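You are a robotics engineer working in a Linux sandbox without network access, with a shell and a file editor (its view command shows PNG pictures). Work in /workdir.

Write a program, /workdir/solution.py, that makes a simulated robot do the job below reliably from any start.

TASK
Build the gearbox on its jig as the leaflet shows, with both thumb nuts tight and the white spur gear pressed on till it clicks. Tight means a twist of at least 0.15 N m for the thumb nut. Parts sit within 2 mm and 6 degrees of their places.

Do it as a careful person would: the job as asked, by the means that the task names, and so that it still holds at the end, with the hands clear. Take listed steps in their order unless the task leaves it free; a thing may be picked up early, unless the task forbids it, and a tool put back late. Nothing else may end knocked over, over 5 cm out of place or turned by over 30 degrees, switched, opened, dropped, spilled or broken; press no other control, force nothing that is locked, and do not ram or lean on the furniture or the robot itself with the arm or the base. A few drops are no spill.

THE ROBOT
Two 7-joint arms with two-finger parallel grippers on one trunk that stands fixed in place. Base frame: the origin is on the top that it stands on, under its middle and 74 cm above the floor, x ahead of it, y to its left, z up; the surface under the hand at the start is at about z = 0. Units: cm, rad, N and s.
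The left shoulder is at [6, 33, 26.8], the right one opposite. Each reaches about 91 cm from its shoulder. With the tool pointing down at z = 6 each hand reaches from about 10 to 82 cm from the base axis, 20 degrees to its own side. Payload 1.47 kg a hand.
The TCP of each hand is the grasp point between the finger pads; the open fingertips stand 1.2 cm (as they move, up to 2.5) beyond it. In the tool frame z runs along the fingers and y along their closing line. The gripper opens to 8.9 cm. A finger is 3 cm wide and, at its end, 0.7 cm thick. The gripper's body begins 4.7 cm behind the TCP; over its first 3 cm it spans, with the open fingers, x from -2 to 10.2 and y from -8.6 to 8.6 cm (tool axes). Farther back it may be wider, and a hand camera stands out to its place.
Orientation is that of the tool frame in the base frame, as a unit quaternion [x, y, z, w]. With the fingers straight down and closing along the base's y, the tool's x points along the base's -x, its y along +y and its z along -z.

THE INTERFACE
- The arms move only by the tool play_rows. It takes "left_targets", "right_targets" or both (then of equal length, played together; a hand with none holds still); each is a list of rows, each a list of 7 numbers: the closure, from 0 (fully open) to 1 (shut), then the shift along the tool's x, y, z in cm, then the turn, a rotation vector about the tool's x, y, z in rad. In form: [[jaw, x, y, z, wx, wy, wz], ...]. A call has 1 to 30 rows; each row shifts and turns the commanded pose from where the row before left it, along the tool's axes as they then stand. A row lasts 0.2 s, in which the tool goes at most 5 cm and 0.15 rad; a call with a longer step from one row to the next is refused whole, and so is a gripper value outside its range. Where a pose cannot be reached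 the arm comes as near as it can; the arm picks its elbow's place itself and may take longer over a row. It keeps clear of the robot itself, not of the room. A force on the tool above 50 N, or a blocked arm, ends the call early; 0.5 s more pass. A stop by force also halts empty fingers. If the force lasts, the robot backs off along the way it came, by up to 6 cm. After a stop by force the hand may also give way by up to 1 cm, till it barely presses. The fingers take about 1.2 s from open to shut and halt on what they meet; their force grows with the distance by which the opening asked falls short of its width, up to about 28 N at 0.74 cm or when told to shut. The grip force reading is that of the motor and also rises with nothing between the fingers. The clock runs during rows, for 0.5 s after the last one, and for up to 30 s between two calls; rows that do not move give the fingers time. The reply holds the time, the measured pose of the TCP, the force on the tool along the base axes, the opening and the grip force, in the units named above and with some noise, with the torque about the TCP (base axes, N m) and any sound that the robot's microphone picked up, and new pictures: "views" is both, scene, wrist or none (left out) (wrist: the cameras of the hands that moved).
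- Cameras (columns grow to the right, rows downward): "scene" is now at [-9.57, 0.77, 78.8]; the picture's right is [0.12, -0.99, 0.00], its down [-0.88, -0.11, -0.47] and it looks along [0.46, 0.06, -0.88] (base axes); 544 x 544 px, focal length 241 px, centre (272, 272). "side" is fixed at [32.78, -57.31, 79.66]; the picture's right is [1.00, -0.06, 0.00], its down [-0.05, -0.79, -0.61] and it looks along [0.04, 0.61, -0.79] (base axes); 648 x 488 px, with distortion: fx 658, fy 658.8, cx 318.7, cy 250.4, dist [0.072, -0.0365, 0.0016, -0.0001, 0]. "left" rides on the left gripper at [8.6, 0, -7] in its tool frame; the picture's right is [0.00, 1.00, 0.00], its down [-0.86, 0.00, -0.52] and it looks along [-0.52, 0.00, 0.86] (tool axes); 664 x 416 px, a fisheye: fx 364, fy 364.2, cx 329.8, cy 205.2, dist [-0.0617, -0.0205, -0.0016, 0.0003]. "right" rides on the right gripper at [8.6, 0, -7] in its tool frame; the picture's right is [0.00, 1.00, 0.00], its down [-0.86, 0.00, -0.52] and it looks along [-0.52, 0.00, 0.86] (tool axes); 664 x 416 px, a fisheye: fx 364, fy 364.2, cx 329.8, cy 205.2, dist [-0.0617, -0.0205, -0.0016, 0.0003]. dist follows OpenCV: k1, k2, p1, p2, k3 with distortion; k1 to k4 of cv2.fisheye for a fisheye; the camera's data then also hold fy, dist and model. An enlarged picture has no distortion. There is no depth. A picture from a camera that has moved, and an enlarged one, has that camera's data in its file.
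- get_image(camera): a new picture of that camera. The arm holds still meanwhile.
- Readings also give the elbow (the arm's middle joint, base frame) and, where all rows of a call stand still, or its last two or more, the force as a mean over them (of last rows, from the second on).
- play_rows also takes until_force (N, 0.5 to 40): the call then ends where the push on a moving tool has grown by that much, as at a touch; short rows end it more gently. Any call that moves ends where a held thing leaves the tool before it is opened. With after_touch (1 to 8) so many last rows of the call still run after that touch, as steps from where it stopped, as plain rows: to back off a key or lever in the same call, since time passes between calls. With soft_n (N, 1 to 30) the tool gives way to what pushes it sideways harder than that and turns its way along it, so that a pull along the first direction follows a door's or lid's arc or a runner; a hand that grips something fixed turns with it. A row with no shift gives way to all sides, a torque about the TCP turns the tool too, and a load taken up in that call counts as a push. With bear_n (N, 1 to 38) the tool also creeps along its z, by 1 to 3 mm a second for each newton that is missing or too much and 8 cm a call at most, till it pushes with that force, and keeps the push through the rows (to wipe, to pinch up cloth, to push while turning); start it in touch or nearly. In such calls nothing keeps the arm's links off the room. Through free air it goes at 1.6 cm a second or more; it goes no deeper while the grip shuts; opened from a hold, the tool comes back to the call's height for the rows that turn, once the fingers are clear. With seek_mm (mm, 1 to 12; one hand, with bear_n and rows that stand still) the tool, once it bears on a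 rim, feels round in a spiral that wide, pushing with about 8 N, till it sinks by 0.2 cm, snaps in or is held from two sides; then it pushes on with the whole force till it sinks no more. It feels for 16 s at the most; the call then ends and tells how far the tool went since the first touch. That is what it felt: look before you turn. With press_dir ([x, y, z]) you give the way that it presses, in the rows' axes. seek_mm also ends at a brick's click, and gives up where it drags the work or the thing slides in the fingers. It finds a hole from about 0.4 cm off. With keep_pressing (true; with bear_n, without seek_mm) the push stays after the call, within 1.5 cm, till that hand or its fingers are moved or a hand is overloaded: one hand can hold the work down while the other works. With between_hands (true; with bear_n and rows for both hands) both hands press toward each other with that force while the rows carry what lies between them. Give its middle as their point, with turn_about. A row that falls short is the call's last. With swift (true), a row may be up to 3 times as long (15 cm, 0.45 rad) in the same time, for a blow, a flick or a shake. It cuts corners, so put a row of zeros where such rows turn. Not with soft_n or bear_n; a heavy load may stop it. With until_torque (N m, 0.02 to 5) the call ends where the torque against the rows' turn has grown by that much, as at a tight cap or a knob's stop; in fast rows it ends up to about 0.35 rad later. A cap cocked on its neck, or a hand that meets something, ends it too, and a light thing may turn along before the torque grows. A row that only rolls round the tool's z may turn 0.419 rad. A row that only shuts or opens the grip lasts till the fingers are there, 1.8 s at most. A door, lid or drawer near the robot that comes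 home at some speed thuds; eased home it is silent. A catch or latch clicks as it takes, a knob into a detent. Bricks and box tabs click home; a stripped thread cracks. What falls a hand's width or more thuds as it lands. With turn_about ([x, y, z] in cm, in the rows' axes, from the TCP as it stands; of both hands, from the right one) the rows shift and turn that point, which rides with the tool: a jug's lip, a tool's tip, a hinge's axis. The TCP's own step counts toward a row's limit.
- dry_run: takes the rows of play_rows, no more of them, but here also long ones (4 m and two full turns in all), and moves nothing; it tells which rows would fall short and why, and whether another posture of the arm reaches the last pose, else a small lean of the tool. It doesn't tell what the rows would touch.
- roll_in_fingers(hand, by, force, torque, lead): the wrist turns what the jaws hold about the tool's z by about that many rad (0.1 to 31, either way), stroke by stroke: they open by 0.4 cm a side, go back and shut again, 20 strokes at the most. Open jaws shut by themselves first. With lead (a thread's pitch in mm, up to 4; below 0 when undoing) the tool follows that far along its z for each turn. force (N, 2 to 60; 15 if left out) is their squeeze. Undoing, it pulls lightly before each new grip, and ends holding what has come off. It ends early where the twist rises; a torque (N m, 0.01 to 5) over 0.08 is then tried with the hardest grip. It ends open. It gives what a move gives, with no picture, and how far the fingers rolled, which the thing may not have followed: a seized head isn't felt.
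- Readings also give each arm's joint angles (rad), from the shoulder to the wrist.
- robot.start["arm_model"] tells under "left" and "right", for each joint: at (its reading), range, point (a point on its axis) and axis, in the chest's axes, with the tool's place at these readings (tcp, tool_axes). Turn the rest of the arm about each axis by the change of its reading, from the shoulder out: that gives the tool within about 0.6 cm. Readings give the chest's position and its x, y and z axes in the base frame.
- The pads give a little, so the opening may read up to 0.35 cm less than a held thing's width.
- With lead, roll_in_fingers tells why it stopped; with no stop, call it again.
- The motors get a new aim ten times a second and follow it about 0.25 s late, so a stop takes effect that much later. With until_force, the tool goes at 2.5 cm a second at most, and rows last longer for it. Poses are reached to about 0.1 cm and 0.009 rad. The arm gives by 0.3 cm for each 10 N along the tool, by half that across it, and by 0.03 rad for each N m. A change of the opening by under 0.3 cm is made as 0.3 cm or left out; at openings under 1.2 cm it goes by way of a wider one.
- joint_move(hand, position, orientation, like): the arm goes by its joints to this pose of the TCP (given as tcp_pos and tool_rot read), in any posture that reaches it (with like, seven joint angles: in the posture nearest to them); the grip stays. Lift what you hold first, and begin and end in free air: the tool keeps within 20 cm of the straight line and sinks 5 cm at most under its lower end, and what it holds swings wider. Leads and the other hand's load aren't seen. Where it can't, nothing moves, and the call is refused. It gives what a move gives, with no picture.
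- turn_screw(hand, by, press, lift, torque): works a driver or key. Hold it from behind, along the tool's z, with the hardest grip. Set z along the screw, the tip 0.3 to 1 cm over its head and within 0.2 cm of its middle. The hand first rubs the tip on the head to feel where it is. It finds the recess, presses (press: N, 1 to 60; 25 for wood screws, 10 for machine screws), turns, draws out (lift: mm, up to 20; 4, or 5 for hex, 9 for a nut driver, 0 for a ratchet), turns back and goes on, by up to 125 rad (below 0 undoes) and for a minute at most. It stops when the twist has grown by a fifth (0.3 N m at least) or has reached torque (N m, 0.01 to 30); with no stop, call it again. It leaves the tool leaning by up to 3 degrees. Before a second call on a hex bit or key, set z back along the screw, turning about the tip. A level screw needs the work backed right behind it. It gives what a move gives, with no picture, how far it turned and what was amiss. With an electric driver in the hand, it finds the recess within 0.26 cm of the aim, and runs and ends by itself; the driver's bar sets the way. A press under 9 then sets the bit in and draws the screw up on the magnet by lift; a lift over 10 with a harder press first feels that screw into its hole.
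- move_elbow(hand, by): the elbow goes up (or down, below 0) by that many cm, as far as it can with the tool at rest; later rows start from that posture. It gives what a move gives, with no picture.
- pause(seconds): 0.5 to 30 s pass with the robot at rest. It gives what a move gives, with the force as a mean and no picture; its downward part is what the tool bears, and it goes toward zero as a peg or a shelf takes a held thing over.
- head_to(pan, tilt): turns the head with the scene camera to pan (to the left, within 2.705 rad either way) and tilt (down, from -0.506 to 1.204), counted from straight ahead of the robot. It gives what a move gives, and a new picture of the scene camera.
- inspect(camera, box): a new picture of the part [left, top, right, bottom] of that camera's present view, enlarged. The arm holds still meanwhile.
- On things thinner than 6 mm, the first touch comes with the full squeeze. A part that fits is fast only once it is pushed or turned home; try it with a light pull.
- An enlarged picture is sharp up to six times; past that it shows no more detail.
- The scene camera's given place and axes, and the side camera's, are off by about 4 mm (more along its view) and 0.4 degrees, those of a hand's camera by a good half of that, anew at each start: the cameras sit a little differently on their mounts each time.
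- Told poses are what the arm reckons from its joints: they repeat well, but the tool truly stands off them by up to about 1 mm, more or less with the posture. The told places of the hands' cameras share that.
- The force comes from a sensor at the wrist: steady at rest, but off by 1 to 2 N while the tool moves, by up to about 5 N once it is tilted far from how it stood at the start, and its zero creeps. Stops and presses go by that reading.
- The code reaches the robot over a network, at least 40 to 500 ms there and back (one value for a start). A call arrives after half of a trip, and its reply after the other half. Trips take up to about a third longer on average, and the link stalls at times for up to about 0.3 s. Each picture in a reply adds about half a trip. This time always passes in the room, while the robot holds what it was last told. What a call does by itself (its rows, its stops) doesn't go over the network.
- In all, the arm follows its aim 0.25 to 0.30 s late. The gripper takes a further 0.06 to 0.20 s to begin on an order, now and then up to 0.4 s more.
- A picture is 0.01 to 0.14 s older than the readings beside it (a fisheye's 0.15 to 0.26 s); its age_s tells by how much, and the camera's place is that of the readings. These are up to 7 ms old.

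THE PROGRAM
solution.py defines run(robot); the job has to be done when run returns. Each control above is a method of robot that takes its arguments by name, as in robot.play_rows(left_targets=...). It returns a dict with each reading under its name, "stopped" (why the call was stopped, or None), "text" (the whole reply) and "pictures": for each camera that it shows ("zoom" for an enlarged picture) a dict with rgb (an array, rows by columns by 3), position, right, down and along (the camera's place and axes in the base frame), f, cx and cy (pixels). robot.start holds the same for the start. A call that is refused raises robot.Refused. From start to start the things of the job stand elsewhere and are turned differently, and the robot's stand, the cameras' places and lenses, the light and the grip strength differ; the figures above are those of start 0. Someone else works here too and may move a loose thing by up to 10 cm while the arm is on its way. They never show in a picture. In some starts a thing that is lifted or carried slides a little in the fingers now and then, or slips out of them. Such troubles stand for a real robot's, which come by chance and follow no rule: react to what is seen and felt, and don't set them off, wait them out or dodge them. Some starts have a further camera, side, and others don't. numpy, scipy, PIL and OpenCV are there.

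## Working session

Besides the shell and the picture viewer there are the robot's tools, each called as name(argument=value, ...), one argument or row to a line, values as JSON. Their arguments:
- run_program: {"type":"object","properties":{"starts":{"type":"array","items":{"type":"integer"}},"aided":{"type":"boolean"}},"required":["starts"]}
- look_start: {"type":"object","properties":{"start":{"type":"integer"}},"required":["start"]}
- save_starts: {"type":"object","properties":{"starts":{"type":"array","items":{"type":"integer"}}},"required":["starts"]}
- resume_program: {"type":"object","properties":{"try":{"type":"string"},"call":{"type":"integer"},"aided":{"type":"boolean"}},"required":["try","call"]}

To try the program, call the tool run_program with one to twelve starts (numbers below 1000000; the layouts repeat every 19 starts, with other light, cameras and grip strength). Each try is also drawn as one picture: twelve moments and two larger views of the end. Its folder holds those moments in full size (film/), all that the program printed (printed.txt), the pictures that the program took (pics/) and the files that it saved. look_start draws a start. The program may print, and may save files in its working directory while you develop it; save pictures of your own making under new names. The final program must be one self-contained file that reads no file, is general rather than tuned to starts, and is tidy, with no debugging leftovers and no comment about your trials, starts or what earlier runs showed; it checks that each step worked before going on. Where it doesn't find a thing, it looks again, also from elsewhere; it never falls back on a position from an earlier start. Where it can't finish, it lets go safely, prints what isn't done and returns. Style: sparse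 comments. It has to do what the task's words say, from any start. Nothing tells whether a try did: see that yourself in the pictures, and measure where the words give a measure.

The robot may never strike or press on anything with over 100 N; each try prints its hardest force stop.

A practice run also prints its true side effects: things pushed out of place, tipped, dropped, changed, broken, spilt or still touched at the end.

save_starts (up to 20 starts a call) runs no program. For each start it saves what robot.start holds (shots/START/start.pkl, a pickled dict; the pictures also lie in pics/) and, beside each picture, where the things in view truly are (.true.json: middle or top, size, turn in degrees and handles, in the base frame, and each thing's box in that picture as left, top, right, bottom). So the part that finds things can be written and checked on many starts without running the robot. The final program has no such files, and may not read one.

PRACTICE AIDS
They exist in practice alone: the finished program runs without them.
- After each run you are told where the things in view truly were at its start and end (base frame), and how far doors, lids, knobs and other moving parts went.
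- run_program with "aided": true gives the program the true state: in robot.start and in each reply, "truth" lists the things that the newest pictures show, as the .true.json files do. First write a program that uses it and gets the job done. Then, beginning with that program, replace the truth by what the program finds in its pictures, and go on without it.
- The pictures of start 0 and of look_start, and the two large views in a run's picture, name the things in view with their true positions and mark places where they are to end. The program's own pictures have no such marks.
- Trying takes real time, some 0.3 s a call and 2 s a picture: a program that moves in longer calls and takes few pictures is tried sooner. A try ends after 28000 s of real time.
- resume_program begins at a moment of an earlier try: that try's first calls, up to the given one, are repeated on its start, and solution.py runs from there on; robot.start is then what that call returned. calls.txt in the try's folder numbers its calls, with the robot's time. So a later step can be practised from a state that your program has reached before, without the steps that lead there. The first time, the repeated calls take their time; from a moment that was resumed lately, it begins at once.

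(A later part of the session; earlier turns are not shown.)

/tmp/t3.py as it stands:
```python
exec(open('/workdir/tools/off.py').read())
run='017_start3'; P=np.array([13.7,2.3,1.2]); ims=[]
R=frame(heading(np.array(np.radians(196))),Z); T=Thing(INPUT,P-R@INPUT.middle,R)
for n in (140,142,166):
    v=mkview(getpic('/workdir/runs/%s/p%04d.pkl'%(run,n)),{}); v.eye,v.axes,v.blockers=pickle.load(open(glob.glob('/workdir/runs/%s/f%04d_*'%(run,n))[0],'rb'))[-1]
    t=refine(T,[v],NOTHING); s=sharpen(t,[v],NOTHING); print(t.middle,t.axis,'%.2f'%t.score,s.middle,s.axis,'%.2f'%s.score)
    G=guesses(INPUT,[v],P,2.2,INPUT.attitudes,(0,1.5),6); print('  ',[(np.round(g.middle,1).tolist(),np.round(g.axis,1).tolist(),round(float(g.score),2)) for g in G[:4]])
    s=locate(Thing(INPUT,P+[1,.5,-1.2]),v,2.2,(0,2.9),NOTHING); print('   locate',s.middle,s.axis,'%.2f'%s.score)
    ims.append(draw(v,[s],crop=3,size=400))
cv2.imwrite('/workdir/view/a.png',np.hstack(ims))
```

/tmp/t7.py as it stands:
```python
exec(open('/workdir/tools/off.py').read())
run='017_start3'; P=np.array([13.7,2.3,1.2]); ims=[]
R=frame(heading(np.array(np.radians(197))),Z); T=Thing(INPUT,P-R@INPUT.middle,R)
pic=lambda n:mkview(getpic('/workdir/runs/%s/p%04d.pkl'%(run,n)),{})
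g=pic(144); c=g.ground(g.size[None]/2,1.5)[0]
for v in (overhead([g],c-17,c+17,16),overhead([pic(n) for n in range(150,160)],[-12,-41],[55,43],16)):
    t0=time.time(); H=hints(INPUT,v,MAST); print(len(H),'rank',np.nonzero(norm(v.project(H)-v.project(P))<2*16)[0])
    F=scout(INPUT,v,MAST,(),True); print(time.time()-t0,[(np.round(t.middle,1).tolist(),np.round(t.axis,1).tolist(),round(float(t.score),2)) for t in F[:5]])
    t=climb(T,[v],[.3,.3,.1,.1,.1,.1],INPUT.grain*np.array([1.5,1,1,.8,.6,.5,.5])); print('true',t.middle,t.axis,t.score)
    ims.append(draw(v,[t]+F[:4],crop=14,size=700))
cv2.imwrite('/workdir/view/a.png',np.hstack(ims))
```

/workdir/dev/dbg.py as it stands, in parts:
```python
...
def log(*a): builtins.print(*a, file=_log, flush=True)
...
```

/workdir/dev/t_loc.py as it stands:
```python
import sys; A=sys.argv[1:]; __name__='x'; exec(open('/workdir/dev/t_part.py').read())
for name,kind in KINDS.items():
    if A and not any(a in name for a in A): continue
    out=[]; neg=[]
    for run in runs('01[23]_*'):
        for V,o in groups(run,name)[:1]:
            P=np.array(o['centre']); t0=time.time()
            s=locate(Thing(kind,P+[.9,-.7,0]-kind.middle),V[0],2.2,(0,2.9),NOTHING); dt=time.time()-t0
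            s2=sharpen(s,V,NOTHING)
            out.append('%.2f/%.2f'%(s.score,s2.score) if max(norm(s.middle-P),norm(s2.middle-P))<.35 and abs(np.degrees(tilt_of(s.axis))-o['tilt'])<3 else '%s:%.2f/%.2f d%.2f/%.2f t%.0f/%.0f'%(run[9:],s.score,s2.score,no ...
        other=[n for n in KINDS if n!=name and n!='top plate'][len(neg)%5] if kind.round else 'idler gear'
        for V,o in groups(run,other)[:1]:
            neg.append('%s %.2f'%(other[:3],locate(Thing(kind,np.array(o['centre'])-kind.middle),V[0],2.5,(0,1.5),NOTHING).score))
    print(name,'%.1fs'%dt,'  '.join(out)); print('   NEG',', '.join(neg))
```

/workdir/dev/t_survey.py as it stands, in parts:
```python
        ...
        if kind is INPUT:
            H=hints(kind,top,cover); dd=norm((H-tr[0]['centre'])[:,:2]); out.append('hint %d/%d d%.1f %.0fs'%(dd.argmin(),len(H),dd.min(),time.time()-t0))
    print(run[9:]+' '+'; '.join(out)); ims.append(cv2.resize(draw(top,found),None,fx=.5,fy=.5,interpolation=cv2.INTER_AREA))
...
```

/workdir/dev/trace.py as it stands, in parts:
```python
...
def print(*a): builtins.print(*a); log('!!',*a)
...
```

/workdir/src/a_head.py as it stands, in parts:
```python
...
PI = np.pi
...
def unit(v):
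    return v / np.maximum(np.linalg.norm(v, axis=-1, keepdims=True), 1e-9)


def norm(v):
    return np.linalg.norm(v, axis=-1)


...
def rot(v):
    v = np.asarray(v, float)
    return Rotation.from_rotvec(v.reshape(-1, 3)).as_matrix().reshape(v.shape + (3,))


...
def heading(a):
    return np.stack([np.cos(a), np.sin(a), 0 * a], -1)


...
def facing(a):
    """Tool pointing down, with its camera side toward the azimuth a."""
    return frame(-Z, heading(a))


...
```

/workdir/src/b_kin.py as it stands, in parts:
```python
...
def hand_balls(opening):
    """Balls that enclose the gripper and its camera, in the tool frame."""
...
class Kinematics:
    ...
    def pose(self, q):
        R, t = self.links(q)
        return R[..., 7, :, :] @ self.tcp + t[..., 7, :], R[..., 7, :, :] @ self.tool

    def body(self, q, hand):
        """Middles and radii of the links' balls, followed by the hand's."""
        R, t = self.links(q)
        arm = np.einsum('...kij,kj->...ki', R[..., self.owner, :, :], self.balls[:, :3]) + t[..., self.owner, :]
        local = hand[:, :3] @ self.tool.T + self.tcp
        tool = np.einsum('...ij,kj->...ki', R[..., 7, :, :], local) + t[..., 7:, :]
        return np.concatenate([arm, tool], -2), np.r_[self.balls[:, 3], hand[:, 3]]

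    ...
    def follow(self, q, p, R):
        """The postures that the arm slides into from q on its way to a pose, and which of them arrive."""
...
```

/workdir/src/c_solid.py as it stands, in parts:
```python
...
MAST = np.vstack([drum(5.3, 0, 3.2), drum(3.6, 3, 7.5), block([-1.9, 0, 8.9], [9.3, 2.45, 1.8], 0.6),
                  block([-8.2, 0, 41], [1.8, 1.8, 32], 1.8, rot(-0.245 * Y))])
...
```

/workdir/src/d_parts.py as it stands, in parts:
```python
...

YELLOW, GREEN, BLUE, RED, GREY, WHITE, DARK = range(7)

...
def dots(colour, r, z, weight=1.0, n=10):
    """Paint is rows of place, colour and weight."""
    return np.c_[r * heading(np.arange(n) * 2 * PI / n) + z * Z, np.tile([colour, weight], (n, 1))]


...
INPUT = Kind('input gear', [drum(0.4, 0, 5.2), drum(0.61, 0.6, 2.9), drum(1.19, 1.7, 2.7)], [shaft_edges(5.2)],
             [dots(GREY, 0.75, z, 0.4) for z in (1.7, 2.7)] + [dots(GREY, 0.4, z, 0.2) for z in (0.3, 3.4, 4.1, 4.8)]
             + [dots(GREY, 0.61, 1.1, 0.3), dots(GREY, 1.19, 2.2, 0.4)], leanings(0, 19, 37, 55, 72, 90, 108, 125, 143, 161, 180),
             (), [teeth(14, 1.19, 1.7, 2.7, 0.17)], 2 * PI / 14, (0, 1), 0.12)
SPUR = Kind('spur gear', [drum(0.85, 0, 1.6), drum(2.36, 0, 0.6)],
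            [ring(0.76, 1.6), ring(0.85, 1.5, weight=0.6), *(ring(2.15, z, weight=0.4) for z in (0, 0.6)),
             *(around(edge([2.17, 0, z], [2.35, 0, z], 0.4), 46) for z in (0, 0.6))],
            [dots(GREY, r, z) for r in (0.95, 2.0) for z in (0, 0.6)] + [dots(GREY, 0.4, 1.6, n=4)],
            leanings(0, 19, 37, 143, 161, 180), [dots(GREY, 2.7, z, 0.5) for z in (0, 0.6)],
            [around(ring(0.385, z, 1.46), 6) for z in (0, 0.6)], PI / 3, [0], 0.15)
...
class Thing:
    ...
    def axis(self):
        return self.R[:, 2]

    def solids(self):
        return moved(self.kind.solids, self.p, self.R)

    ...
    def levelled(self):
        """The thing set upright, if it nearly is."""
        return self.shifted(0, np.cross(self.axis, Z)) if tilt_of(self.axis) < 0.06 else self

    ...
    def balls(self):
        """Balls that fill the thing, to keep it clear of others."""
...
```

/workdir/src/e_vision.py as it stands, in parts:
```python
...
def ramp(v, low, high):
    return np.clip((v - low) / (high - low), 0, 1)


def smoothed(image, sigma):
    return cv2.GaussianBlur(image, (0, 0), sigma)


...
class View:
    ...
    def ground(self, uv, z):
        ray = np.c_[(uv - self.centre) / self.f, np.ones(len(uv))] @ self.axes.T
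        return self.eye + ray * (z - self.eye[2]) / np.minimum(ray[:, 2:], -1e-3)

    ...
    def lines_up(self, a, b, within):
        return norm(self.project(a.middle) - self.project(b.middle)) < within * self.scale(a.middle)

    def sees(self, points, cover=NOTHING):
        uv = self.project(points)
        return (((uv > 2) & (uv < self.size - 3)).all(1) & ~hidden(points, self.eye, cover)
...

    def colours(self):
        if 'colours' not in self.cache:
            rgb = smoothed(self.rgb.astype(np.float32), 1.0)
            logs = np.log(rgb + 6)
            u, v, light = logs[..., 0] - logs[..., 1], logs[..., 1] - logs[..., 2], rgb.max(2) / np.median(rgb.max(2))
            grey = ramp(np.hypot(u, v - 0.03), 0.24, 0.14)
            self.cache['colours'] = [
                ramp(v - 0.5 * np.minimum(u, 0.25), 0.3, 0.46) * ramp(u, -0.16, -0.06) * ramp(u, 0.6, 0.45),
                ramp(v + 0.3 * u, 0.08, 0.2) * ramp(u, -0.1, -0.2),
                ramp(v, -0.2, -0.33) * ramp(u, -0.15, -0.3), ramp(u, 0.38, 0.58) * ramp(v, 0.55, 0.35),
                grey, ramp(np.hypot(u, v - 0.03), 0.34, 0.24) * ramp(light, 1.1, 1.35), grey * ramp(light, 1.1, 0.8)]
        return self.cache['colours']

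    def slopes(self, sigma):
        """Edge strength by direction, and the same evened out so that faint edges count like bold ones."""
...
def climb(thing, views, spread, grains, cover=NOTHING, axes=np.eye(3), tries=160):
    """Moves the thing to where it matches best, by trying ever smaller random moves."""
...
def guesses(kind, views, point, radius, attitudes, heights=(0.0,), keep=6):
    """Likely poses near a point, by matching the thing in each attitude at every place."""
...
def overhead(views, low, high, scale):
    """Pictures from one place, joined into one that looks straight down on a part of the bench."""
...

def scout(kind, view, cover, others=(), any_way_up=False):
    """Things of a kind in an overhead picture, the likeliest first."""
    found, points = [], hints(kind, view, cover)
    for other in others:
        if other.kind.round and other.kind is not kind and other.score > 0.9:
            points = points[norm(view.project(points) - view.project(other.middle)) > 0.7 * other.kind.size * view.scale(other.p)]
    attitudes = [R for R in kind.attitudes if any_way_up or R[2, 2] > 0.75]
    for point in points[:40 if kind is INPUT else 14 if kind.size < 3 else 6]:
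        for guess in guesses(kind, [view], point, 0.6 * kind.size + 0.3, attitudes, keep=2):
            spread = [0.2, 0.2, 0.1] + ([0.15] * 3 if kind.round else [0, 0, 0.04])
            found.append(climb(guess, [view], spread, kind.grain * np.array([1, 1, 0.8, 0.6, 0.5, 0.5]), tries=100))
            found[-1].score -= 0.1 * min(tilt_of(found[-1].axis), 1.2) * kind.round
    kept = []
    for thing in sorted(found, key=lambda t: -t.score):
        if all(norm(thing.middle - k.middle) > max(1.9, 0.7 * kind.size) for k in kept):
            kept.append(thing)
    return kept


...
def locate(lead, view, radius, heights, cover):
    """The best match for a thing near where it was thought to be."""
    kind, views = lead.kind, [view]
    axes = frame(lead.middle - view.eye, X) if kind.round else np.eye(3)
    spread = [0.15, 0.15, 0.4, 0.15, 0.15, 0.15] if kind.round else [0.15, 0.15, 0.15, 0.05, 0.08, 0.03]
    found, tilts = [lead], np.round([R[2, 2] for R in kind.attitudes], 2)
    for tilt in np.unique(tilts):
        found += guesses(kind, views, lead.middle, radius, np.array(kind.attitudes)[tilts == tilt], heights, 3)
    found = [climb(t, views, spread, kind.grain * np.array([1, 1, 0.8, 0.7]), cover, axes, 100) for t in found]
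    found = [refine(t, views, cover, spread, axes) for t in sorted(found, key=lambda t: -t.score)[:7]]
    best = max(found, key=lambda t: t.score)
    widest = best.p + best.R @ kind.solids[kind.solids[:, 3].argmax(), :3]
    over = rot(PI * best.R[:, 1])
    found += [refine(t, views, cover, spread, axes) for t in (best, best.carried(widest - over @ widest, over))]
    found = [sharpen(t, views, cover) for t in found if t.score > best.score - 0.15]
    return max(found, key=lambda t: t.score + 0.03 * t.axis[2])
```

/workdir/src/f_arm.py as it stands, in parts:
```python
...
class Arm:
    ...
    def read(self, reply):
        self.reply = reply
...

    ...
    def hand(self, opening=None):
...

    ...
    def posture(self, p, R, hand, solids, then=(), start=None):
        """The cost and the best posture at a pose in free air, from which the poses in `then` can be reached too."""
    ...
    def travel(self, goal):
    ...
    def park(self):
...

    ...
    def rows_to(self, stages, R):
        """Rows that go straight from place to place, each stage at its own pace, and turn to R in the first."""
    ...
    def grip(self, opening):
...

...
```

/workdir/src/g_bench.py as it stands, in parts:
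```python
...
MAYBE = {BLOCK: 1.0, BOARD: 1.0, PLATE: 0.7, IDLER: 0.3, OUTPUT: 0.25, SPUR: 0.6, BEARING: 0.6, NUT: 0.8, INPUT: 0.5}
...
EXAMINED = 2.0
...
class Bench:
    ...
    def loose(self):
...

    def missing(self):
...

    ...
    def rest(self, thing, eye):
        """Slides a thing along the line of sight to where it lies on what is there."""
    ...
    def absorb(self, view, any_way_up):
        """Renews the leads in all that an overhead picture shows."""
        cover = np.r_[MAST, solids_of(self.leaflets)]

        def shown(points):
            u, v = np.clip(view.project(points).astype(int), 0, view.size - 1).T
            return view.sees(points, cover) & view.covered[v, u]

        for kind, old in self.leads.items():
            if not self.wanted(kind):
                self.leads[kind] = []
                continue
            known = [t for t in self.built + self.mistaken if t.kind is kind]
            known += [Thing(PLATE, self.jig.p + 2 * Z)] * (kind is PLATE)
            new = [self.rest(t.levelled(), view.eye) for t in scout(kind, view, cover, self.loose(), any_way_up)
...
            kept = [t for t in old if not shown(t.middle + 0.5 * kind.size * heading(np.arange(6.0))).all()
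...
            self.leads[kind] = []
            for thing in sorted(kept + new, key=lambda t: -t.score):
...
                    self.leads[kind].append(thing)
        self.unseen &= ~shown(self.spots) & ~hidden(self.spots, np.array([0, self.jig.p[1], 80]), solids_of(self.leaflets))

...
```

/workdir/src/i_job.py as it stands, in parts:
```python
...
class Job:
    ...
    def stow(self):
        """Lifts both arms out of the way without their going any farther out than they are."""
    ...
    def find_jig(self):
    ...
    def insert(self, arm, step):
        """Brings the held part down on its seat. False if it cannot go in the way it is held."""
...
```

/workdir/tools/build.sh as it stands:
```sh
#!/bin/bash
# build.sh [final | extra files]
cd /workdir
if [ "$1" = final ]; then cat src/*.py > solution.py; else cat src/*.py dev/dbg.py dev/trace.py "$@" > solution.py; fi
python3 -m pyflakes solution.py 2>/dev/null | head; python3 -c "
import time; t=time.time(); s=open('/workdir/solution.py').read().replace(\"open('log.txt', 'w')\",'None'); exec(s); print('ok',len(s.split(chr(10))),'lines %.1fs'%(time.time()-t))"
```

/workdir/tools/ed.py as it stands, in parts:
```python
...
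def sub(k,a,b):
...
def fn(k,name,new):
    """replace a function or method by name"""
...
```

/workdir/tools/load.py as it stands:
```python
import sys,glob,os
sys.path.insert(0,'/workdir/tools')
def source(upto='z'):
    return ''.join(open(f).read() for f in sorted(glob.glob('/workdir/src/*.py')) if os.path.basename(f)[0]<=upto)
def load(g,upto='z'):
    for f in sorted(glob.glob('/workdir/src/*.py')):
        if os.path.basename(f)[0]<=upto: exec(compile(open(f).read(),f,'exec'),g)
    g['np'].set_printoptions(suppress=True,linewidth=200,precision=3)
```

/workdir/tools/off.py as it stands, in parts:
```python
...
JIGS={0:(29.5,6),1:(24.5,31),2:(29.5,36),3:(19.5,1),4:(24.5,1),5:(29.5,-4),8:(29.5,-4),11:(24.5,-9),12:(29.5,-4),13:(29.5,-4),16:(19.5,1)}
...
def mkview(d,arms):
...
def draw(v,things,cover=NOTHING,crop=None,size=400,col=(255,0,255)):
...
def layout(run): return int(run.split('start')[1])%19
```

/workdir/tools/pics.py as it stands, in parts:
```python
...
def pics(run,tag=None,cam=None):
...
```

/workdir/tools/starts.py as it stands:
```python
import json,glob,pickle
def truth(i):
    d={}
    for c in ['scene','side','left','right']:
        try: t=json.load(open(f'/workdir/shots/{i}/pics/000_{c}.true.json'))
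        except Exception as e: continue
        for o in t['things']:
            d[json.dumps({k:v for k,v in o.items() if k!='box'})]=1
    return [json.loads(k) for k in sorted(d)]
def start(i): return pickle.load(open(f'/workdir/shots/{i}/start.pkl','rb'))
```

View /workdir/view/a.png

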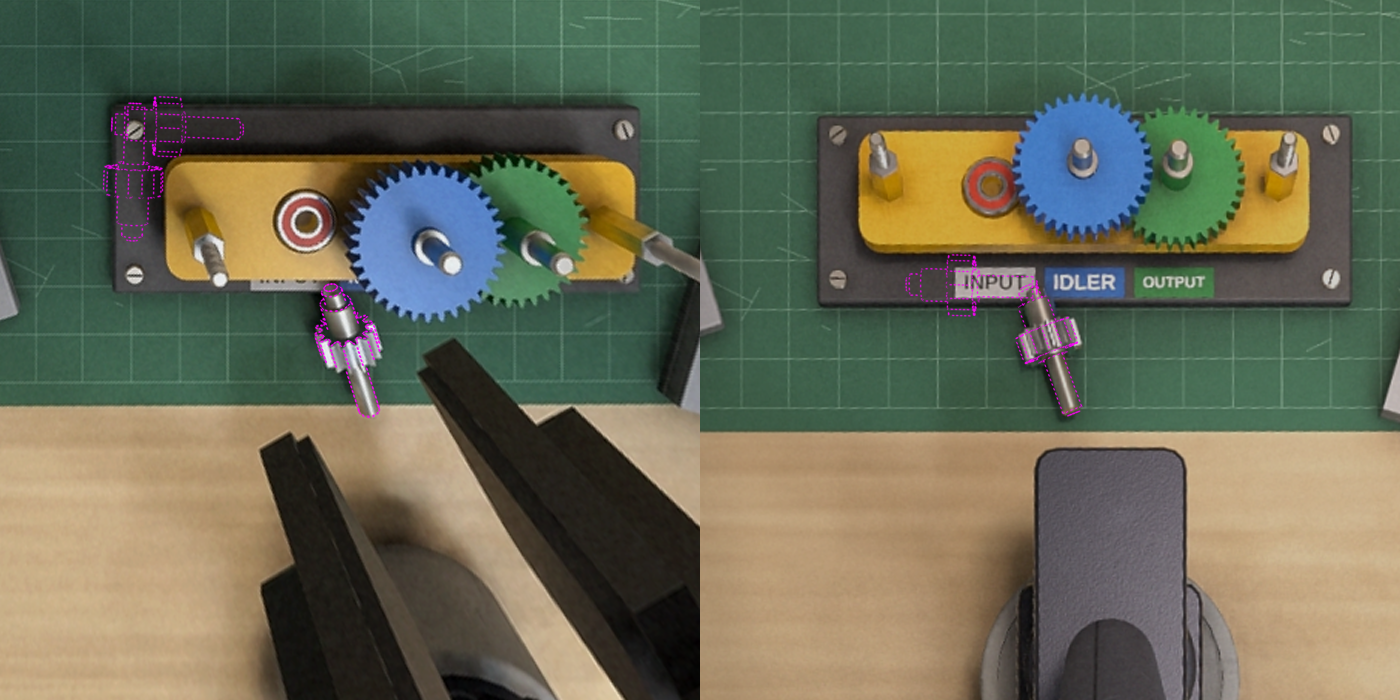

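```bash
cd /workdir; python3 - <<'E'
import sys; sys.path.insert(0,'tools')
from ed import *
sub('d',"YELLOW, GREEN, BLUE, RED, GREY, WHITE, DARK = range(7)","YELLOW, GREEN, BLUE, RED, GREY, WHITE, DARK, STEEL = range(8)")
sub('d',"""[dots(GREY, 0.75, z, 0.4) for z in (1.7, 2.7)] + [dots(GREY, 0.4, z, 0.2) for z in (0.3, 3.4, 4.1, 4.8)]
             + [dots(GREY, 0.61, 1.1, 0.3), dots(GREY, 1.19, 2.2, 0.4)]""","""[dots(STEEL, 0.75, z, 0.4) for z in (1.7, 2.7)] + [dots(STEEL, 0.4, z, 0.2) for z in (0.3, 3.4, 4.1, 4.8)]
             + [dots(STEEL, 0.61, 1.1, 0.3), dots(STEEL, 1.19, 2.2, 0.4)]""")
sub('e',"""grey * ramp(light, 1.1, 0.8)]""","""grey * ramp(light, 1.1, 0.8),
                grey * ramp(rgb.max(2) / np.percentile(rgb.max(2), 90), 0.33, 0.48)]""")
fn('e','hints','''
def hints(kind, view, cover, upset):
    """Places where an overhead picture has a patch of the thing's colour, or for a grey gear, much fine detail."""
    scale, colour = view.f / view.eye[2], view.colours()[int(kind.paint[0, 3])]
    sigma = min(0.45 * kind.size, 2.5) * scale
    if kind in (INPUT, SPUR):
        field = view.slopes(0.06 * scale)[0]
        field = field / (norm(field) + 10)[..., None]
        sigma = 0.55 * kind.solids[:, 3].max() * scale
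        heat = smoothed(norm(field), sigma) - norm(smoothed(field, sigma))
        if upset and kind is INPUT:
            heat = smoothed(norm(field) * colour, sigma) - 0.7 * smoothed(colour, 3 * sigma)
    else:
        heat = smoothed(colour, sigma) - 0.9 * smoothed(colour, 2.2 * sigma)
    width = int(max(kind.size, 2) * scale) | 1
    v, u = np.nonzero((heat == cv2.dilate(heat, np.ones((width, width), np.uint8))) & (heat > 0.07))
    order = np.argsort(-heat[v, u])
    points = view.ground(np.c_[u, v][order], kind.height / 2)
    return points[view.sees(points, cover)]
''')
sub('e','''def scout(kind, view, cover, others=(), any_way_up=False):
    """Things of a kind in an overhead picture, the likeliest first."""
    found, points = [], hints(kind, view, cover)''','''def scout(kind, view, cover, others=(), upset=False):
    """Things of a kind in an overhead picture, the likeliest first: those that stand or lean, or else those fallen over."""
    found, points = [], hints(kind, view, cover, upset)''')
sub('e',"""if any_way_up or R[2, 2] > 0.75]
    for point in points[:40 if kind is INPUT else 14 if kind.size < 3 else 6]:""","""if (R[2, 2] < 0.75) == upset]
    for point in points[:40 if kind is INPUT and not upset else 14 if kind.size < 3 else 6] if attitudes else ():""")
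sub('g',"""            new = [self.rest(t.levelled(), view.eye) for t in scout(kind, view, cover, self.loose(), any_way_up)
                   if t.score > MAYBE[kind] and not any(view.lines_up(t, k, 1.3) for k in known)]
            kept = [t for t in old if not shown(t.middle + 0.5 * kind.size * heading(np.arange(6.0))).all()
                    or t.score == EXAMINED and any(view.lines_up(t, n, 0.5) for n in new)]
            self.leads[kind] = []
            for thing in sorted(kept + new, key=lambda t: -t.score):
                if not any(view.lines_up(thing, t, 1.5) for t in self.leads[kind]):
                    self.leads[kind].append(thing)
""","""            new = []
            for upset in (False, True):
                new += [self.rest(t.levelled(), view.eye) for t in scout(kind, view, cover, self.loose(), upset)
                        if t.score > MAYBE[kind] and not any(view.lines_up(t, k, 1.3) for k in known)]
                kept = [t for t in old if not shown(t.middle + 0.5 * kind.size * heading(np.arange(6.0))).all()
                        or t.score == EXAMINED and any(view.lines_up(t, n, 0.5) for n in new)]
                self.leads[kind] = []
                for thing in sorted(kept + new, key=lambda t: -t.score):
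                    if not any(view.lines_up(thing, t, 1.5) for t in self.leads[kind]):
                        self.leads[kind].append(thing)
                if not any_way_up or kind not in self.missing():
                    break
""")
sub('dev/t_survey.py',"hints(kind,top,cover)","hints(kind,top,cover,False)")
sub('/tmp/t7.py',"hints(INPUT,v,MAST)","hints(INPUT,v,MAST,True)")
E
python3 /tmp/t7.py; python3 /tmp/t3.py | grep locate;  python3 dev/t_loc.py input; python3 dev/t_survey.py '01[23]_*' | sed 's/.*; inp/inp/'
```

```text
11 rank [0]
6.469933271408081 [([13.6, 2.3, 1.1], [-1.0, -0.3, 0.0], 0.6), ([18.0, -9.6, 1.8], [0.4, 0.6, 0.7], 0.27), ([18.9, 4.9, 2.1], [-0.5, -0.0, -0.9], 0.13), ([15.6, 4.0, 2.3], [0.6, 0.8, -0.1], 0.13), ([17.6, 9.7, 1.9], [-0.0, 0.8, 0.5], 0.11)]
true [13.591  2.331  1.1  ] [-0.954 -0.299  0.018] 0.728313924386828
32 rank [0]
8.42357087135315 [([2.3, -30.9, 1.3], [0.4, -0.8, 0.4], 0.54), ([13.4, 21.2, 1.0], [0.4, -0.9, -0.2], 0.52), ([45.9, 16.0, 1.1], [0.2, -1.0, -0.1], 0.52), ([13.7, 2.5, 1.0], [-0.9, -0.4, -0.2], 0.52), ([53.0, -11.8, 1.2], [0.2, 0.9, -0.3], 0.5)]
true [13.663  2.422  1.217] [-0.915 -0.34  -0.217] 0.6346926317889714
   locate [13.174  2.372  0.571] [-0.951 -0.306  0.039] 0.42
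   locate [14.558  2.537  0.979] [0.615 0.471 0.632] 0.34
   locate [13.522  2.134  0.928] [-0.958 -0.287  0.012] 0.60
input gear 1.9s 0.73/0.67  0.68/0.60  0.70/0.68  0.71/0.69  0.70/0.67  0.72/0.71  0.65/0.72  0.70/0.70  0.63/0.64  0.66/0.66
   NEG idl 0.31, out 0.26, spu 0.30, thu 0.35, gea 0.37, idl 0.22, out 0.19, spu 0.27, thu 0.31, gea 0.30
inp 0.69|0.55[ 18 -12]t23(1); hint 8/206 d2.2 6s
inp 0.78|0.61[-23 -21]t21(1); hint 25/209 d0.5 4s
inp 0.62|0.61[-28 -27]t22(1); hint 0/216 d1.2 5s
inp 0.69|0.55[ 18 -12]t24(1); hint 8/205 d2.2 5s
inp 0.78|0.58[ 6 -6]t36(1); hint 6/231 d0.9 6s
inp 0.74|0.60[-17 -29]t21(1); hint 2/215 d0.3 5s
inp 0.56|0.60[-6 -5]t35(1); hint 11/215 d0.3 6s
inp 0.80|0.62[ -7 -16]t15(1); hint 0/232 d0.8 7s
inp 0.79|0.56[-27 -33]t15(1); hint 0/239 d0.9 5s
inp 0.77|0.60[-28 -26]t21(1); hint 10/224 d1.1 6s
inp 0.76|0.58[-26 -24]t24(1); hint 10/244 d0.1 6s
```

```bash
cd /workdir; cat > /tmp/t8.py <<'E'
exec(open('/workdir/tools/off.py').read())
from starts import start,truth
ims=[]
for run in ['013_start2','012_start13','012_start1','013_start16']:
    D=pics(run,'wide')+pics(run,'tile'); V=[mkview(d,{}) for d in D]; J=np.r_[JIGS[layout(run)],0]
    P=np.array([o for o in truth(layout(run))+[o for d in D for o in d['truth']] if o['name']=='input gear'][0]['centre'])
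    top=overhead(V,J+[-30,-38,0],J+[30,38,0],16)
    G=guesses(INPUT,[top],P,2,INPUT.attitudes[:19],keep=3); out=[]
    for col in (STEEL,GREY):
        INPUT.paint[:,3]=col
        C=[climb(g,[top],[.2,.2,.1,.15,.15,.15],INPUT.grain*np.array([1,1,.8,.6,.5,.5]),tries=100) for g in G]; c=max(C,key=lambda t:t.score); out.append(round(float(c.score),2))
    print(run,out,c.middle-P,c.axis); ims.append(draw(top,[c],crop=4,size=380))
cv2.imwrite('/workdir/view/a.png',np.hstack(ims))
E
python3 /tmp/t8.py
```

```text
013_start2 [0.54, 0.53] [-2.086 -1.903 -0.126] [-0.343 -0.474  0.811]
012_start13 [0.68, 0.7] [ 0.058 -0.36   0.009] [-0.257  0.512  0.82 ]
012_start1 [0.72, 0.72] [-0.141  0.266  0.032] [-0.019 -0.018  1.   ]
013_start16 [0.74, 0.73] [ 0.12  -0.124  0.144] [-0.086 -0.026  0.996]
```

View /workdir/view/a.png

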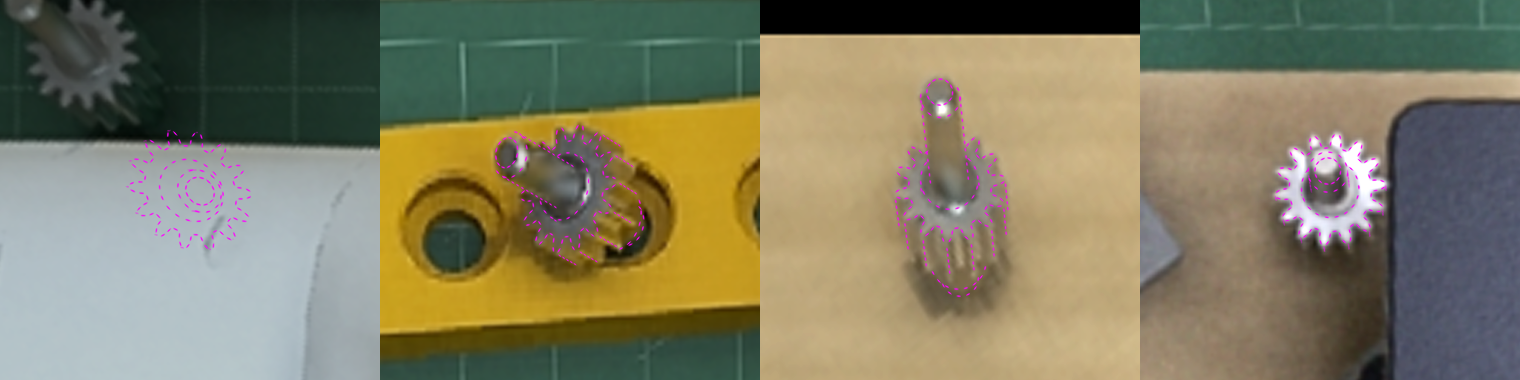

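```bash
cd /workdir; python3 - <<'E'
import sys; sys.path.insert(0,'tools')
from ed import *
sub('d',"[dots(STEEL, 0.75, z, 0.4) for z in (1.7, 2.7)]","[dots(GREY, 0.75, z, 0.4) for z in (1.7, 2.7)]")
sub('e',"heat = smoothed(norm(field) * colour, sigma) - 0.7 * smoothed(colour, 3 * sigma)","steel = view.colours()[STEEL]\n            heat = smoothed(norm(field) * steel, sigma) - 0.7 * smoothed(steel, 3 * sigma)")
sub('e',"key=lambda t: -t.score)[:7]]","key=lambda t: -t.score)[:10]]")
E
python3 /tmp/t3.py | grep locate; python3 dev/t_survey.py '013_start2' | sed 's/.*; inp/inp/'; W=220 tools/lg 017_start1 425 480
```

```text
   locate [13.174  2.372  0.571] [-0.951 -0.306  0.039] 0.42
   locate [14.532  2.485  0.891] [0.615 0.474 0.63 ] 0.36
   locate [13.522  2.134  0.928] [-0.958 -0.287  0.012] 0.60
inp 0.79|0.60[-6 -5]t35(1); hint 11/215 d0.3 6s
 assembly: d [-0.03 0.07 0.02] yaw 0.0012
 in_place: True input[24.44 34.62 5.12] t0 s0.75 TRUE d[-0.06 0.02 0.02] t0
 mount: DONE
> MOUNT top plate
> take top p[24.13 31.11 0.45] t0 s1.22
 plan_grasp: right inf
 plan_grasp: left inf
 [253] t702 jm r [33.7 31.11 11.08]
 pic254 locate: top p[21.17 31.03 1.72] t15 s0.43 TRUE d[13.57 -24.67 1.22] t0
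> glance [24.13 31.11 0.45]
 [255] t705 jm r [37.93 27.39 15.67]
 pic256 absorb: gear [17,7,0.6:1.39 37,-9,0.6:1.17] beari[27,56,0.6:1.41 19,9,0.6:1.07] top p[7,56,0.5:1.43 19,25,0.4:0.79] idler[] outpu[] spur [33,25,1.1:1.12 12,33,2.0:0.70] beari[32,57,1.6:1.34 27,58,1.6:1.32 22,59,1.6:1.26
!! top plate: the top plate is not where it was
> recover
 [257] t712 r [37.9 27.39 15.68] f [-0.4 -0.8 0.] w 1.72 
> MOUNT top plate
> take top p[7.49 55.77 0.45] t0 s1.43
 plan_grasp: left 2.09 hold 0 open 5.8 direct 1 pitch 0.00 tilt 0.00
 plan_grasp: right inf
 [258] t714 jm r [44.45 20.59 27.19]
 [259] t715 jm r [48.41 11.74 37.72]
 [260] t717 jm r [49.43 1.7 46.94]
 [261] t718 jm r [47.31 -8.34 54.6]
 [262] t719 jm r [42.73 -18.19 60.33]
 [263] t720 jm r [35.62 -25.95 64.23]
 [264] t722 jm r [26.91 -31.04 66.14]
 [265] t724 jm r [17.67 -33.01 66.14]
 [266] t726 jm l [18.99 59.09 42.89]
 [267] t728 jm l [10.47 57.49 13.06]
 pic268 locate: top p[7.53 55.77 0.52] t0 s0.92 TRUE d[-0.07 0.07 0.02] t0
 plan_grasp: left 1.23 hold 0 open 5.8 direct 1 pitch 0.20 tilt 0.20
 plan_grasp: right inf
 [269] t732 l [10.5 57.48 13.11] f [-0.5 0.7 0.5] w 5.76 
 [270] t734 jm l [7.16 56.6 9.36]
 pic271 sharpen: top p[7.55 55.69 0.5] t0 s0.97 TRUE d[-0.05 -0.01 0.] t0
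> close [7.38 56.07 2.62]
 [272] t740 l [7.36 56.29 3.33] f [-0.4 1. 1.5] w 5.8 {uf4.5} STOP23
 [273] t741 l [7.16 56.38 5.1] f [-0.3 0.8 0.5] w 5.76 
 [274] t742 l [7.17 56.5 9.38] f [-0.2 0.9 0.7] w 5.76 
> glance [7.55 55.69 0.5]
 [275] t743 jm l [7.55 62.27 18.23]
 pic276 absorb: gear [17,7,0.6:1.39 37,-9,0.6:1.17] beari[27,56,0.6:1.41 19,9,0.6:1.07] top p[6,49,0.4:1.47 19,25,0.4:0.79] idler[] outpu[] spur [33,25,1.1:1.12 12,33,2.0:0.70] beari[32,57,1.6:1.34 27,58,1.6:1.32 22,58,1.6:1.27
!! top plate: the grasp of the top plate failed
> recover
 [277] t749 l [7.54 62.27 18.23] f [-0.3 0.6 0.3] w 5.76 
> MOUNT top plate
> take top p[5.85 48.81 0.45] t0 s1.47
 plan_grasp: left 2.27 hold 0 open 5.8 direct 1 pitch 0.00 tilt 0.00
 plan_grasp: right inf
 [278] t751 jm l [6.38 56.81 15.88]
 [279] t752 jm l [5.85 52.25 13.06]
```

```bash
cd /workdir; python3 - <<'E'
import sys,collections; sys.path.insert(0,'/workdir/tools')
from starts import *
C=collections.defaultdict(collections.Counter)
for i in range(19):
    for o in truth(i):
        if o.get('tilt',0)<=3 and 'foot_top_z' in o and 'leaf' not in o['name']: C[o['name']][round(o['centre'][2]-o['size'][2]/2,2)]+=1
for k,v in C.items(): print(k,sorted(v.items()))
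E
grep -h -E 'sharpen:|check_hold:' runs/01[67]_*/log.txt | sed -E 's/ \([0-9.]+s\)//; s/ +/ /g' | python3 -c "
import sys,re,numpy as np,collections
kind=None; D=collections.defaultdict(list)
for l in sys.stdin:
    m=re.search(r'TRUE d\[(.*?)\]',l)
    if 'sharpen' in l: kind=l.split()[1][:5]
    if m: D[kind,l.split()[0]].append([float(x) for x in m.group(1).split()])
for k,v in sorted(D.items()):
    v=np.array(v); print(k,len(v),'z:',' '.join('%.2f'%z for z in np.sort(v[:,2])[::max(1,len(v)//12)]),'| xy max %.2f'%np.hypot(v[:,0],v[:,1]).max())
"
```

```text
bearing board [(0.0, 13)]
gear block [(0.0, 16)]
gearbox bearing [(1.35, 114)]
idler gear [(0.0, 15)]
input gear [(0.0, 17), (0.8, 1)]
output gear [(0.0, 17)]
spur gear [(0.0, 7), (1.2, 5)]
thumb nut [(0.0, 38)]
top plate [(0.05, 19)]
clamp nut [(0.0, 3)]
light bar [(0.05, 3)]
sand board [(1.4, 5)]
('beari', 'check_hold:') 46 z: -0.09 -0.07 -0.05 -0.04 -0.03 -0.02 -0.01 -0.01 0.00 0.02 0.02 0.03 0.05 0.06 0.08 0.13 | xy max 0.21
('beari', 'sharpen:') 22 z: -0.22 -0.14 -0.13 -0.13 -0.10 -0.08 -0.08 -0.08 -0.08 -0.08 -0.07 -0.07 -0.06 -0.05 -0.03 -0.03 -0.02 -0.02 0.01 0.01 0.03 0.04 | xy max 0.16
('idler', 'check_hold:') 8 z: -0.12 -0.12 -0.09 -0.09 -0.09 -0.06 -0.06 -0.04 | xy max 0.13
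('idler', 'sharpen:') 6 z: -0.10 -0.06 -0.03 -0.01 -0.01 0.31 | xy max 7.25
('input', 'check_hold:') 14 z: -0.37 -0.32 -0.25 -0.23 -0.23 -0.21 -0.19 -0.17 -0.16 -0.14 -0.13 -0.09 -0.09 -0.08 | xy max 0.32
('input', 'sharpen:') 5 z: -0.85 -0.10 -0.05 0.01 0.02 | xy max 3.28
('outpu', 'check_hold:') 8 z: -0.14 -0.12 -0.10 -0.05 -0.05 -0.03 -0.03 -0.03 | xy max 0.12
('outpu', 'sharpen:') 4 z: -0.11 -0.08 -0.08 -0.02 | xy max 0.07
('spur', 'check_hold:') 3 z: -0.12 -0.06 -0.04 | xy max 0.17
('spur', 'sharpen:') 2 z: -0.10 -0.08 | xy max 0.10
('thumb', 'check_hold:') 4 z: -0.09 -0.08 -0.08 -0.00 | xy max 0.12
('thumb', 'sharpen:') 2 z: -0.07 -0.01 | xy max 0.10
('top', 'check_hold:') 6 z: -0.14 -0.02 -0.02 0.03 0.03 0.04 | xy max 0.10
('top', 'sharpen:') 4 z: -0.03 -0.03 -0.02 0.00 | xy max 0.11
```

```bash
cd /workdir; grep -n "MOUNT\|!!" runs/017_start1/log.txt | tail -32 | cut -c1-150; N=$(grep -n "MOUNT right thumb" runs/017_start1/log.txt | head -1 | cut -d: -f1); sed -n "$N,\$p" runs/017_start1/log.txt | grep -v "jm \|pic" | head -24 | cut -c1-330; python3 - <<'E'
import sys; sys.path.insert(0,'/workdir/tools')
from starts import *
import numpy as np
for i in range(19):
    print(i,[(o['name'][:6],o['centre'][:2]) for o in truth(i) if any(k in o['name'] for k in('nut','ear','plate')) and 'board' not in o['name'] and 'block' not in o['name'] and 'leaf' not in o['name'] and min(np.hypot(o['centre'][0]-6,abs(o['centre'][1])-33),np.hypot(o['centre'][0],o['centre'][1]))<15])
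E
```

```text
158:!! lower input bearing: the bearing had to be set down
161:> MOUNT lower input bearing
205:> MOUNT output gear
243:> MOUNT idler gear
282:!! idler gear: the grasp of the idler gear failed
285:> MOUNT idler gear
326:> MOUNT input gear
366:!! input gear: the input gear is not in its place
369:> MOUNT input gear
428:> MOUNT top plate
439:!! top plate: the top plate is not where it was
442:> MOUNT top plate
472:!! top plate: the grasp of the top plate failed
475:> MOUNT top plate
514:> MOUNT upper output bearing
557:> MOUNT upper idler bearing
601:> MOUNT upper input bearing
644:> MOUNT right thumb nut
659:!! right thumb nut: the left arm refuses a posture
662:> MOUNT right thumb nut
676:!! right thumb nut: the left arm refuses a posture
679:> MOUNT right thumb nut
698:!! right thumb nut: the right arm refuses a posture
701:> MOUNT right thumb nut
725:!! right thumb nut: the left arm refuses a posture
728:> MOUNT right thumb nut
743:!! right thumb nut: the left arm refuses a posture
746:> MOUNT right thumb nut
765:!! right thumb nut: the left arm refuses a posture
768:> MOUNT right thumb nut
787:!! right thumb nut: the left arm refuses a posture
790:!! Stopped: gave up on the right thumb nut. Not done: right thumb nut, left thumb nut, spur gear.
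> MOUNT right thumb nut
> take thumb[15.14 30.48  0.6 ] t0 s1.28
 plan_grasp: left 3.05 hold 0 open 3.4 direct 1 pitch 0.40 tilt 0.40 (25.6s)
 plan_grasp: right 7.49 hold 0 open 2.7 direct 0 pitch 1.05 tilt 1.05 (24.1s)
 locate: thumb[15.04 30.64  0.51] t0 s0.72 TRUE d[-0.06  0.04 -0.09] t0 (0.9s)
 plan_grasp: left 3.50 hold 0 open 2.7 direct 1 pitch 0.60 tilt 0.60 (20.6s)
 plan_grasp: right inf  (18.5s)
   [370] t1022 play_ l [19.66 33.12 12.21] f [-0.6  0.2  0.5] w 2.68 
   REFUSED joint_move it found no way there; nothing moved [ 0.97 -0.6  -0.25  2.97 -0.28  1.36 -0.1 ]
   REFUSED joint_move it found no way there; nothing moved [ 0.97 -0.6  -0.25  2.97 -0.28  1.36 -0.1 ]
   REFUSED joint_move it found no way there; nothing moved [ 0.97 -0.6  -0.25  2.97 -0.28  1.36 -0.1 ]
!! right thumb nut: the left arm refuses a posture
> recover
   [373] t1026 play_ l [16.09 28.86 12.82] f [-0.6 -0.5 -0.5] w 2.68 
> MOUNT right thumb nut
> take thumb[15.04 30.64  0.51] t0 s2.00
 plan_grasp: left 3.49 hold 0 open 3.4 direct 1 pitch 0.80 tilt 0.80 (18.2s)
 plan_grasp: right inf  (17.1s)
 locate: thumb[15.15 30.69  0.52] t0 s0.80 TRUE d[ 0.05  0.09 -0.08] t0 (0.7s)
 plan_grasp: left 3.22 hold 0 open 3.4 direct 1 pitch 0.60 tilt 0.60 (18.1s)
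 plan_grasp: right inf  (17.7s)
   [377] t1089 play_ l [19.57 28.04 12.14] f [-0.7  0.2 -0.2] w 3.41 
   REFUSED joint_move it found no way there; nothing moved [ 1.76 -0.97 -0.95  2.96 -0.7   1.67  0.25]
   REFUSED joint_move it found no way there; nothing moved [ 1.74 -1.04 -0.85  2.92 -0.62  1.78  0.24]
0 []
1 [('thumb ', [15.1, 30.6])]
2 [('thumb ', [17.2, 36.3])]
3 [('gearbo', [14.7, 22.4]), ('output', [13.6, -5.3])]
4 [('gearbo', [10.1, 22.4])]
5 []
6 []
7 [('input ', [7.2, -6.9])]
8 [('input ', [20.5, -31.2]), ('thumb ', [11.1, -3.7])]
9 [('idler ', [10.2, -10.4]), ('output', [12.3, 5.4]), ('thumb ', [17.9, 30.9])]
10 [('output', [3.7, -11.8])]
11 []
12 []
13 []
14 [('input ', [9.2, -10.8]), ('spur g', [19.1, -33.0])]
15 []
16 [('gearbo', [12.0, 19.4]), ('gearbo', [4.3, 13.8]), ('gearbo', [7.1, 9.9]), ('input ', [7.5, 4.1]), ('output', [6.3, -21.1])]
17 [('spur g', [18.4, -30.1]), ('thumb ', [12.2, 25.9])]
18 [('thumb ', [16.7, 28.5])]
```

```bash
cd /workdir; cat > dev/e10.py <<'E'
def _run(robot):
    job=Job(robot); job.stow(); job.find_jig(); L,Rt=job.arms; b=job.bench
    log('limits',L.kin.limits.T, L.kin.axis[0], Rt.kin.axis[0])
    def gap(arm,q,hand):
        C,r=arm.kin.body(q,hand); n=len(arm.kin.owner); o,ro=arm.other.balls(); own=arm.kin.owner<3
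        d1=(norm(C[n:,None]-C[:n][own])-r[n:,None]-r[:n][own]).min(); w=np.nonzero(arm.kin.owner>=5)[0]
        d2=(norm(C[w,None]-C[:n][own])-r[w,None]-r[:n][own]).min()
        return 'own hand %.1f wrist %.1f other %.1f'%(d1,d2,(norm(C[:,None]-o)-r[:,None]-ro).min())
    for arm in (Rt,L):
        arm.other.parked=np.array([1.57*(1 if arm is Rt else -1),-0.9,0,1.45,0,2.0,0])
        log('alt hand',arm.other.kin.pose(arm.other.parked)[0], arm.other.kin.body(arm.other.parked,hand_balls(3))[0][6])
        arm.other.park(); arm.grip(3.2); hand=arm.hand()
        for P in ([15.1,30.6,2.8],[12.2,25.9,2.8]):
            P=np.array(P); out=unit((P-[6,33,0])*[1,1,0]); a0=np.arctan2(out[1],out[0])
            for cam in (0,PI):
              for tilt in (0.2,0.4,0.6,0.8):
                R=rot(tilt*np.cross(Z,out))@facing(a0+cam); st=P+8*out+12*Z
                c,q=arm.posture(st,R,hand,b.solids())
                if q is None: log(arm.side,P,cam,tilt,'no staging'); continue
                try: arm.travel(q)
                except Trouble as e: log(arm.side,P,cam,tilt,e); continue
                low,ok=arm.kin.follow(arm.q[None],P,R)
                near=P-2.5*R[:,2]
                r=robot.dry_run(**{arm.side+'_targets':arm.rows_to([(near+4*Z,3),(near,1),(P,1)],R)})
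                log('##',arm.side,P,'cam %.0f tilt %.1f'%(cam,tilt),ok,low[0],gap(arm,low[0],hand),'|',r['text'][:330].replace('\n',' '))
        arm.park()
E
tools/build.sh dev/e10.py
```

```text
ok 1926 lines 0.4s
!! ok 1926 lines 0.4s
```

run_program(
  starts=[1],
)

```text
start 1: the program ran to its end; ended at 110 s after 92 calls; force stops 0; side effects: none; picture: runs/018_start1/film.png
truly, at the start (base frame, cm): gearbox bearing middle [22.3, 58.3, 1.7], turned -98.0 degrees; gearbox bearing middle [27.0, 57.7, 1.7], turned -98.0 degrees; gearbox bearing middle [31.8, 57.0, 1.7], turned -98.0 degrees; gearbox bearing middle [21.6, 53.5, 1.7], turned -98.0 degrees; gearbox bearing middle [26.4, 52.9, 1.7], turned -98.0 degrees; gearbox bearing middle [31.1, 52.3, 1.7], turned -98.0 degrees; output gear middle [34.9, 36.3, 2.1], turned -29.0 degrees; idler gear middle [12.0, 18.0, 1.8], turned 57.0 degrees; input gear middle [49.2, 11.4, 2.6], turned -5.0 degrees; top plate middle [7.6, 55.7, 0.5], turned -67.0 degrees; thumb nut middle [15.1, 30.6, 0.6], turned 32.0 degrees; thumb nut middle [37.7, 12.0, 0.6], turned -33.0 degrees; spur gear middle [32.8, 25.1, 0.8], turned -43.0 degrees; light bar middle [40.5, -10.0, 1.1], turned 0.0 degrees; sand board middle [24.0, -6.1, 1.7], turned 0.0 degrees; clamp nut middle [35.0, -13.0, 0.6], turned -90.0 degrees
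truly, at the end (base frame, cm): gearbox bearing middle [22.3, 58.3, 1.7], turned -98.0 degrees; gearbox bearing middle [27.0, 57.7, 1.7], turned -98.0 degrees; gearbox bearing middle [31.8, 57.0, 1.7], turned -98.0 degrees; gearbox bearing middle [21.6, 53.5, 1.7], turned -98.0 degrees; gearbox bearing middle [26.4, 52.9, 1.7], turned -98.0 degrees; gearbox bearing middle [31.1, 52.3, 1.7], turned -98.0 degrees; output gear middle [34.9, 36.3, 2.1], turned -29.0 degrees; idler gear middle [12.0, 18.0, 1.8], turned 57.0 degrees; input gear middle [49.2, 11.4, 2.6], turned -5.0 degrees; top plate middle [7.6, 55.7, 0.5], turned -67.0 degrees; thumb nut middle [15.1, 30.6, 0.6], turned 32.0 degrees; thumb nut middle [37.7, 12.0, 0.6], turned -33.0 degrees; spur gear middle [32.8, 25.1, 0.8], turned -43.0 degrees
```

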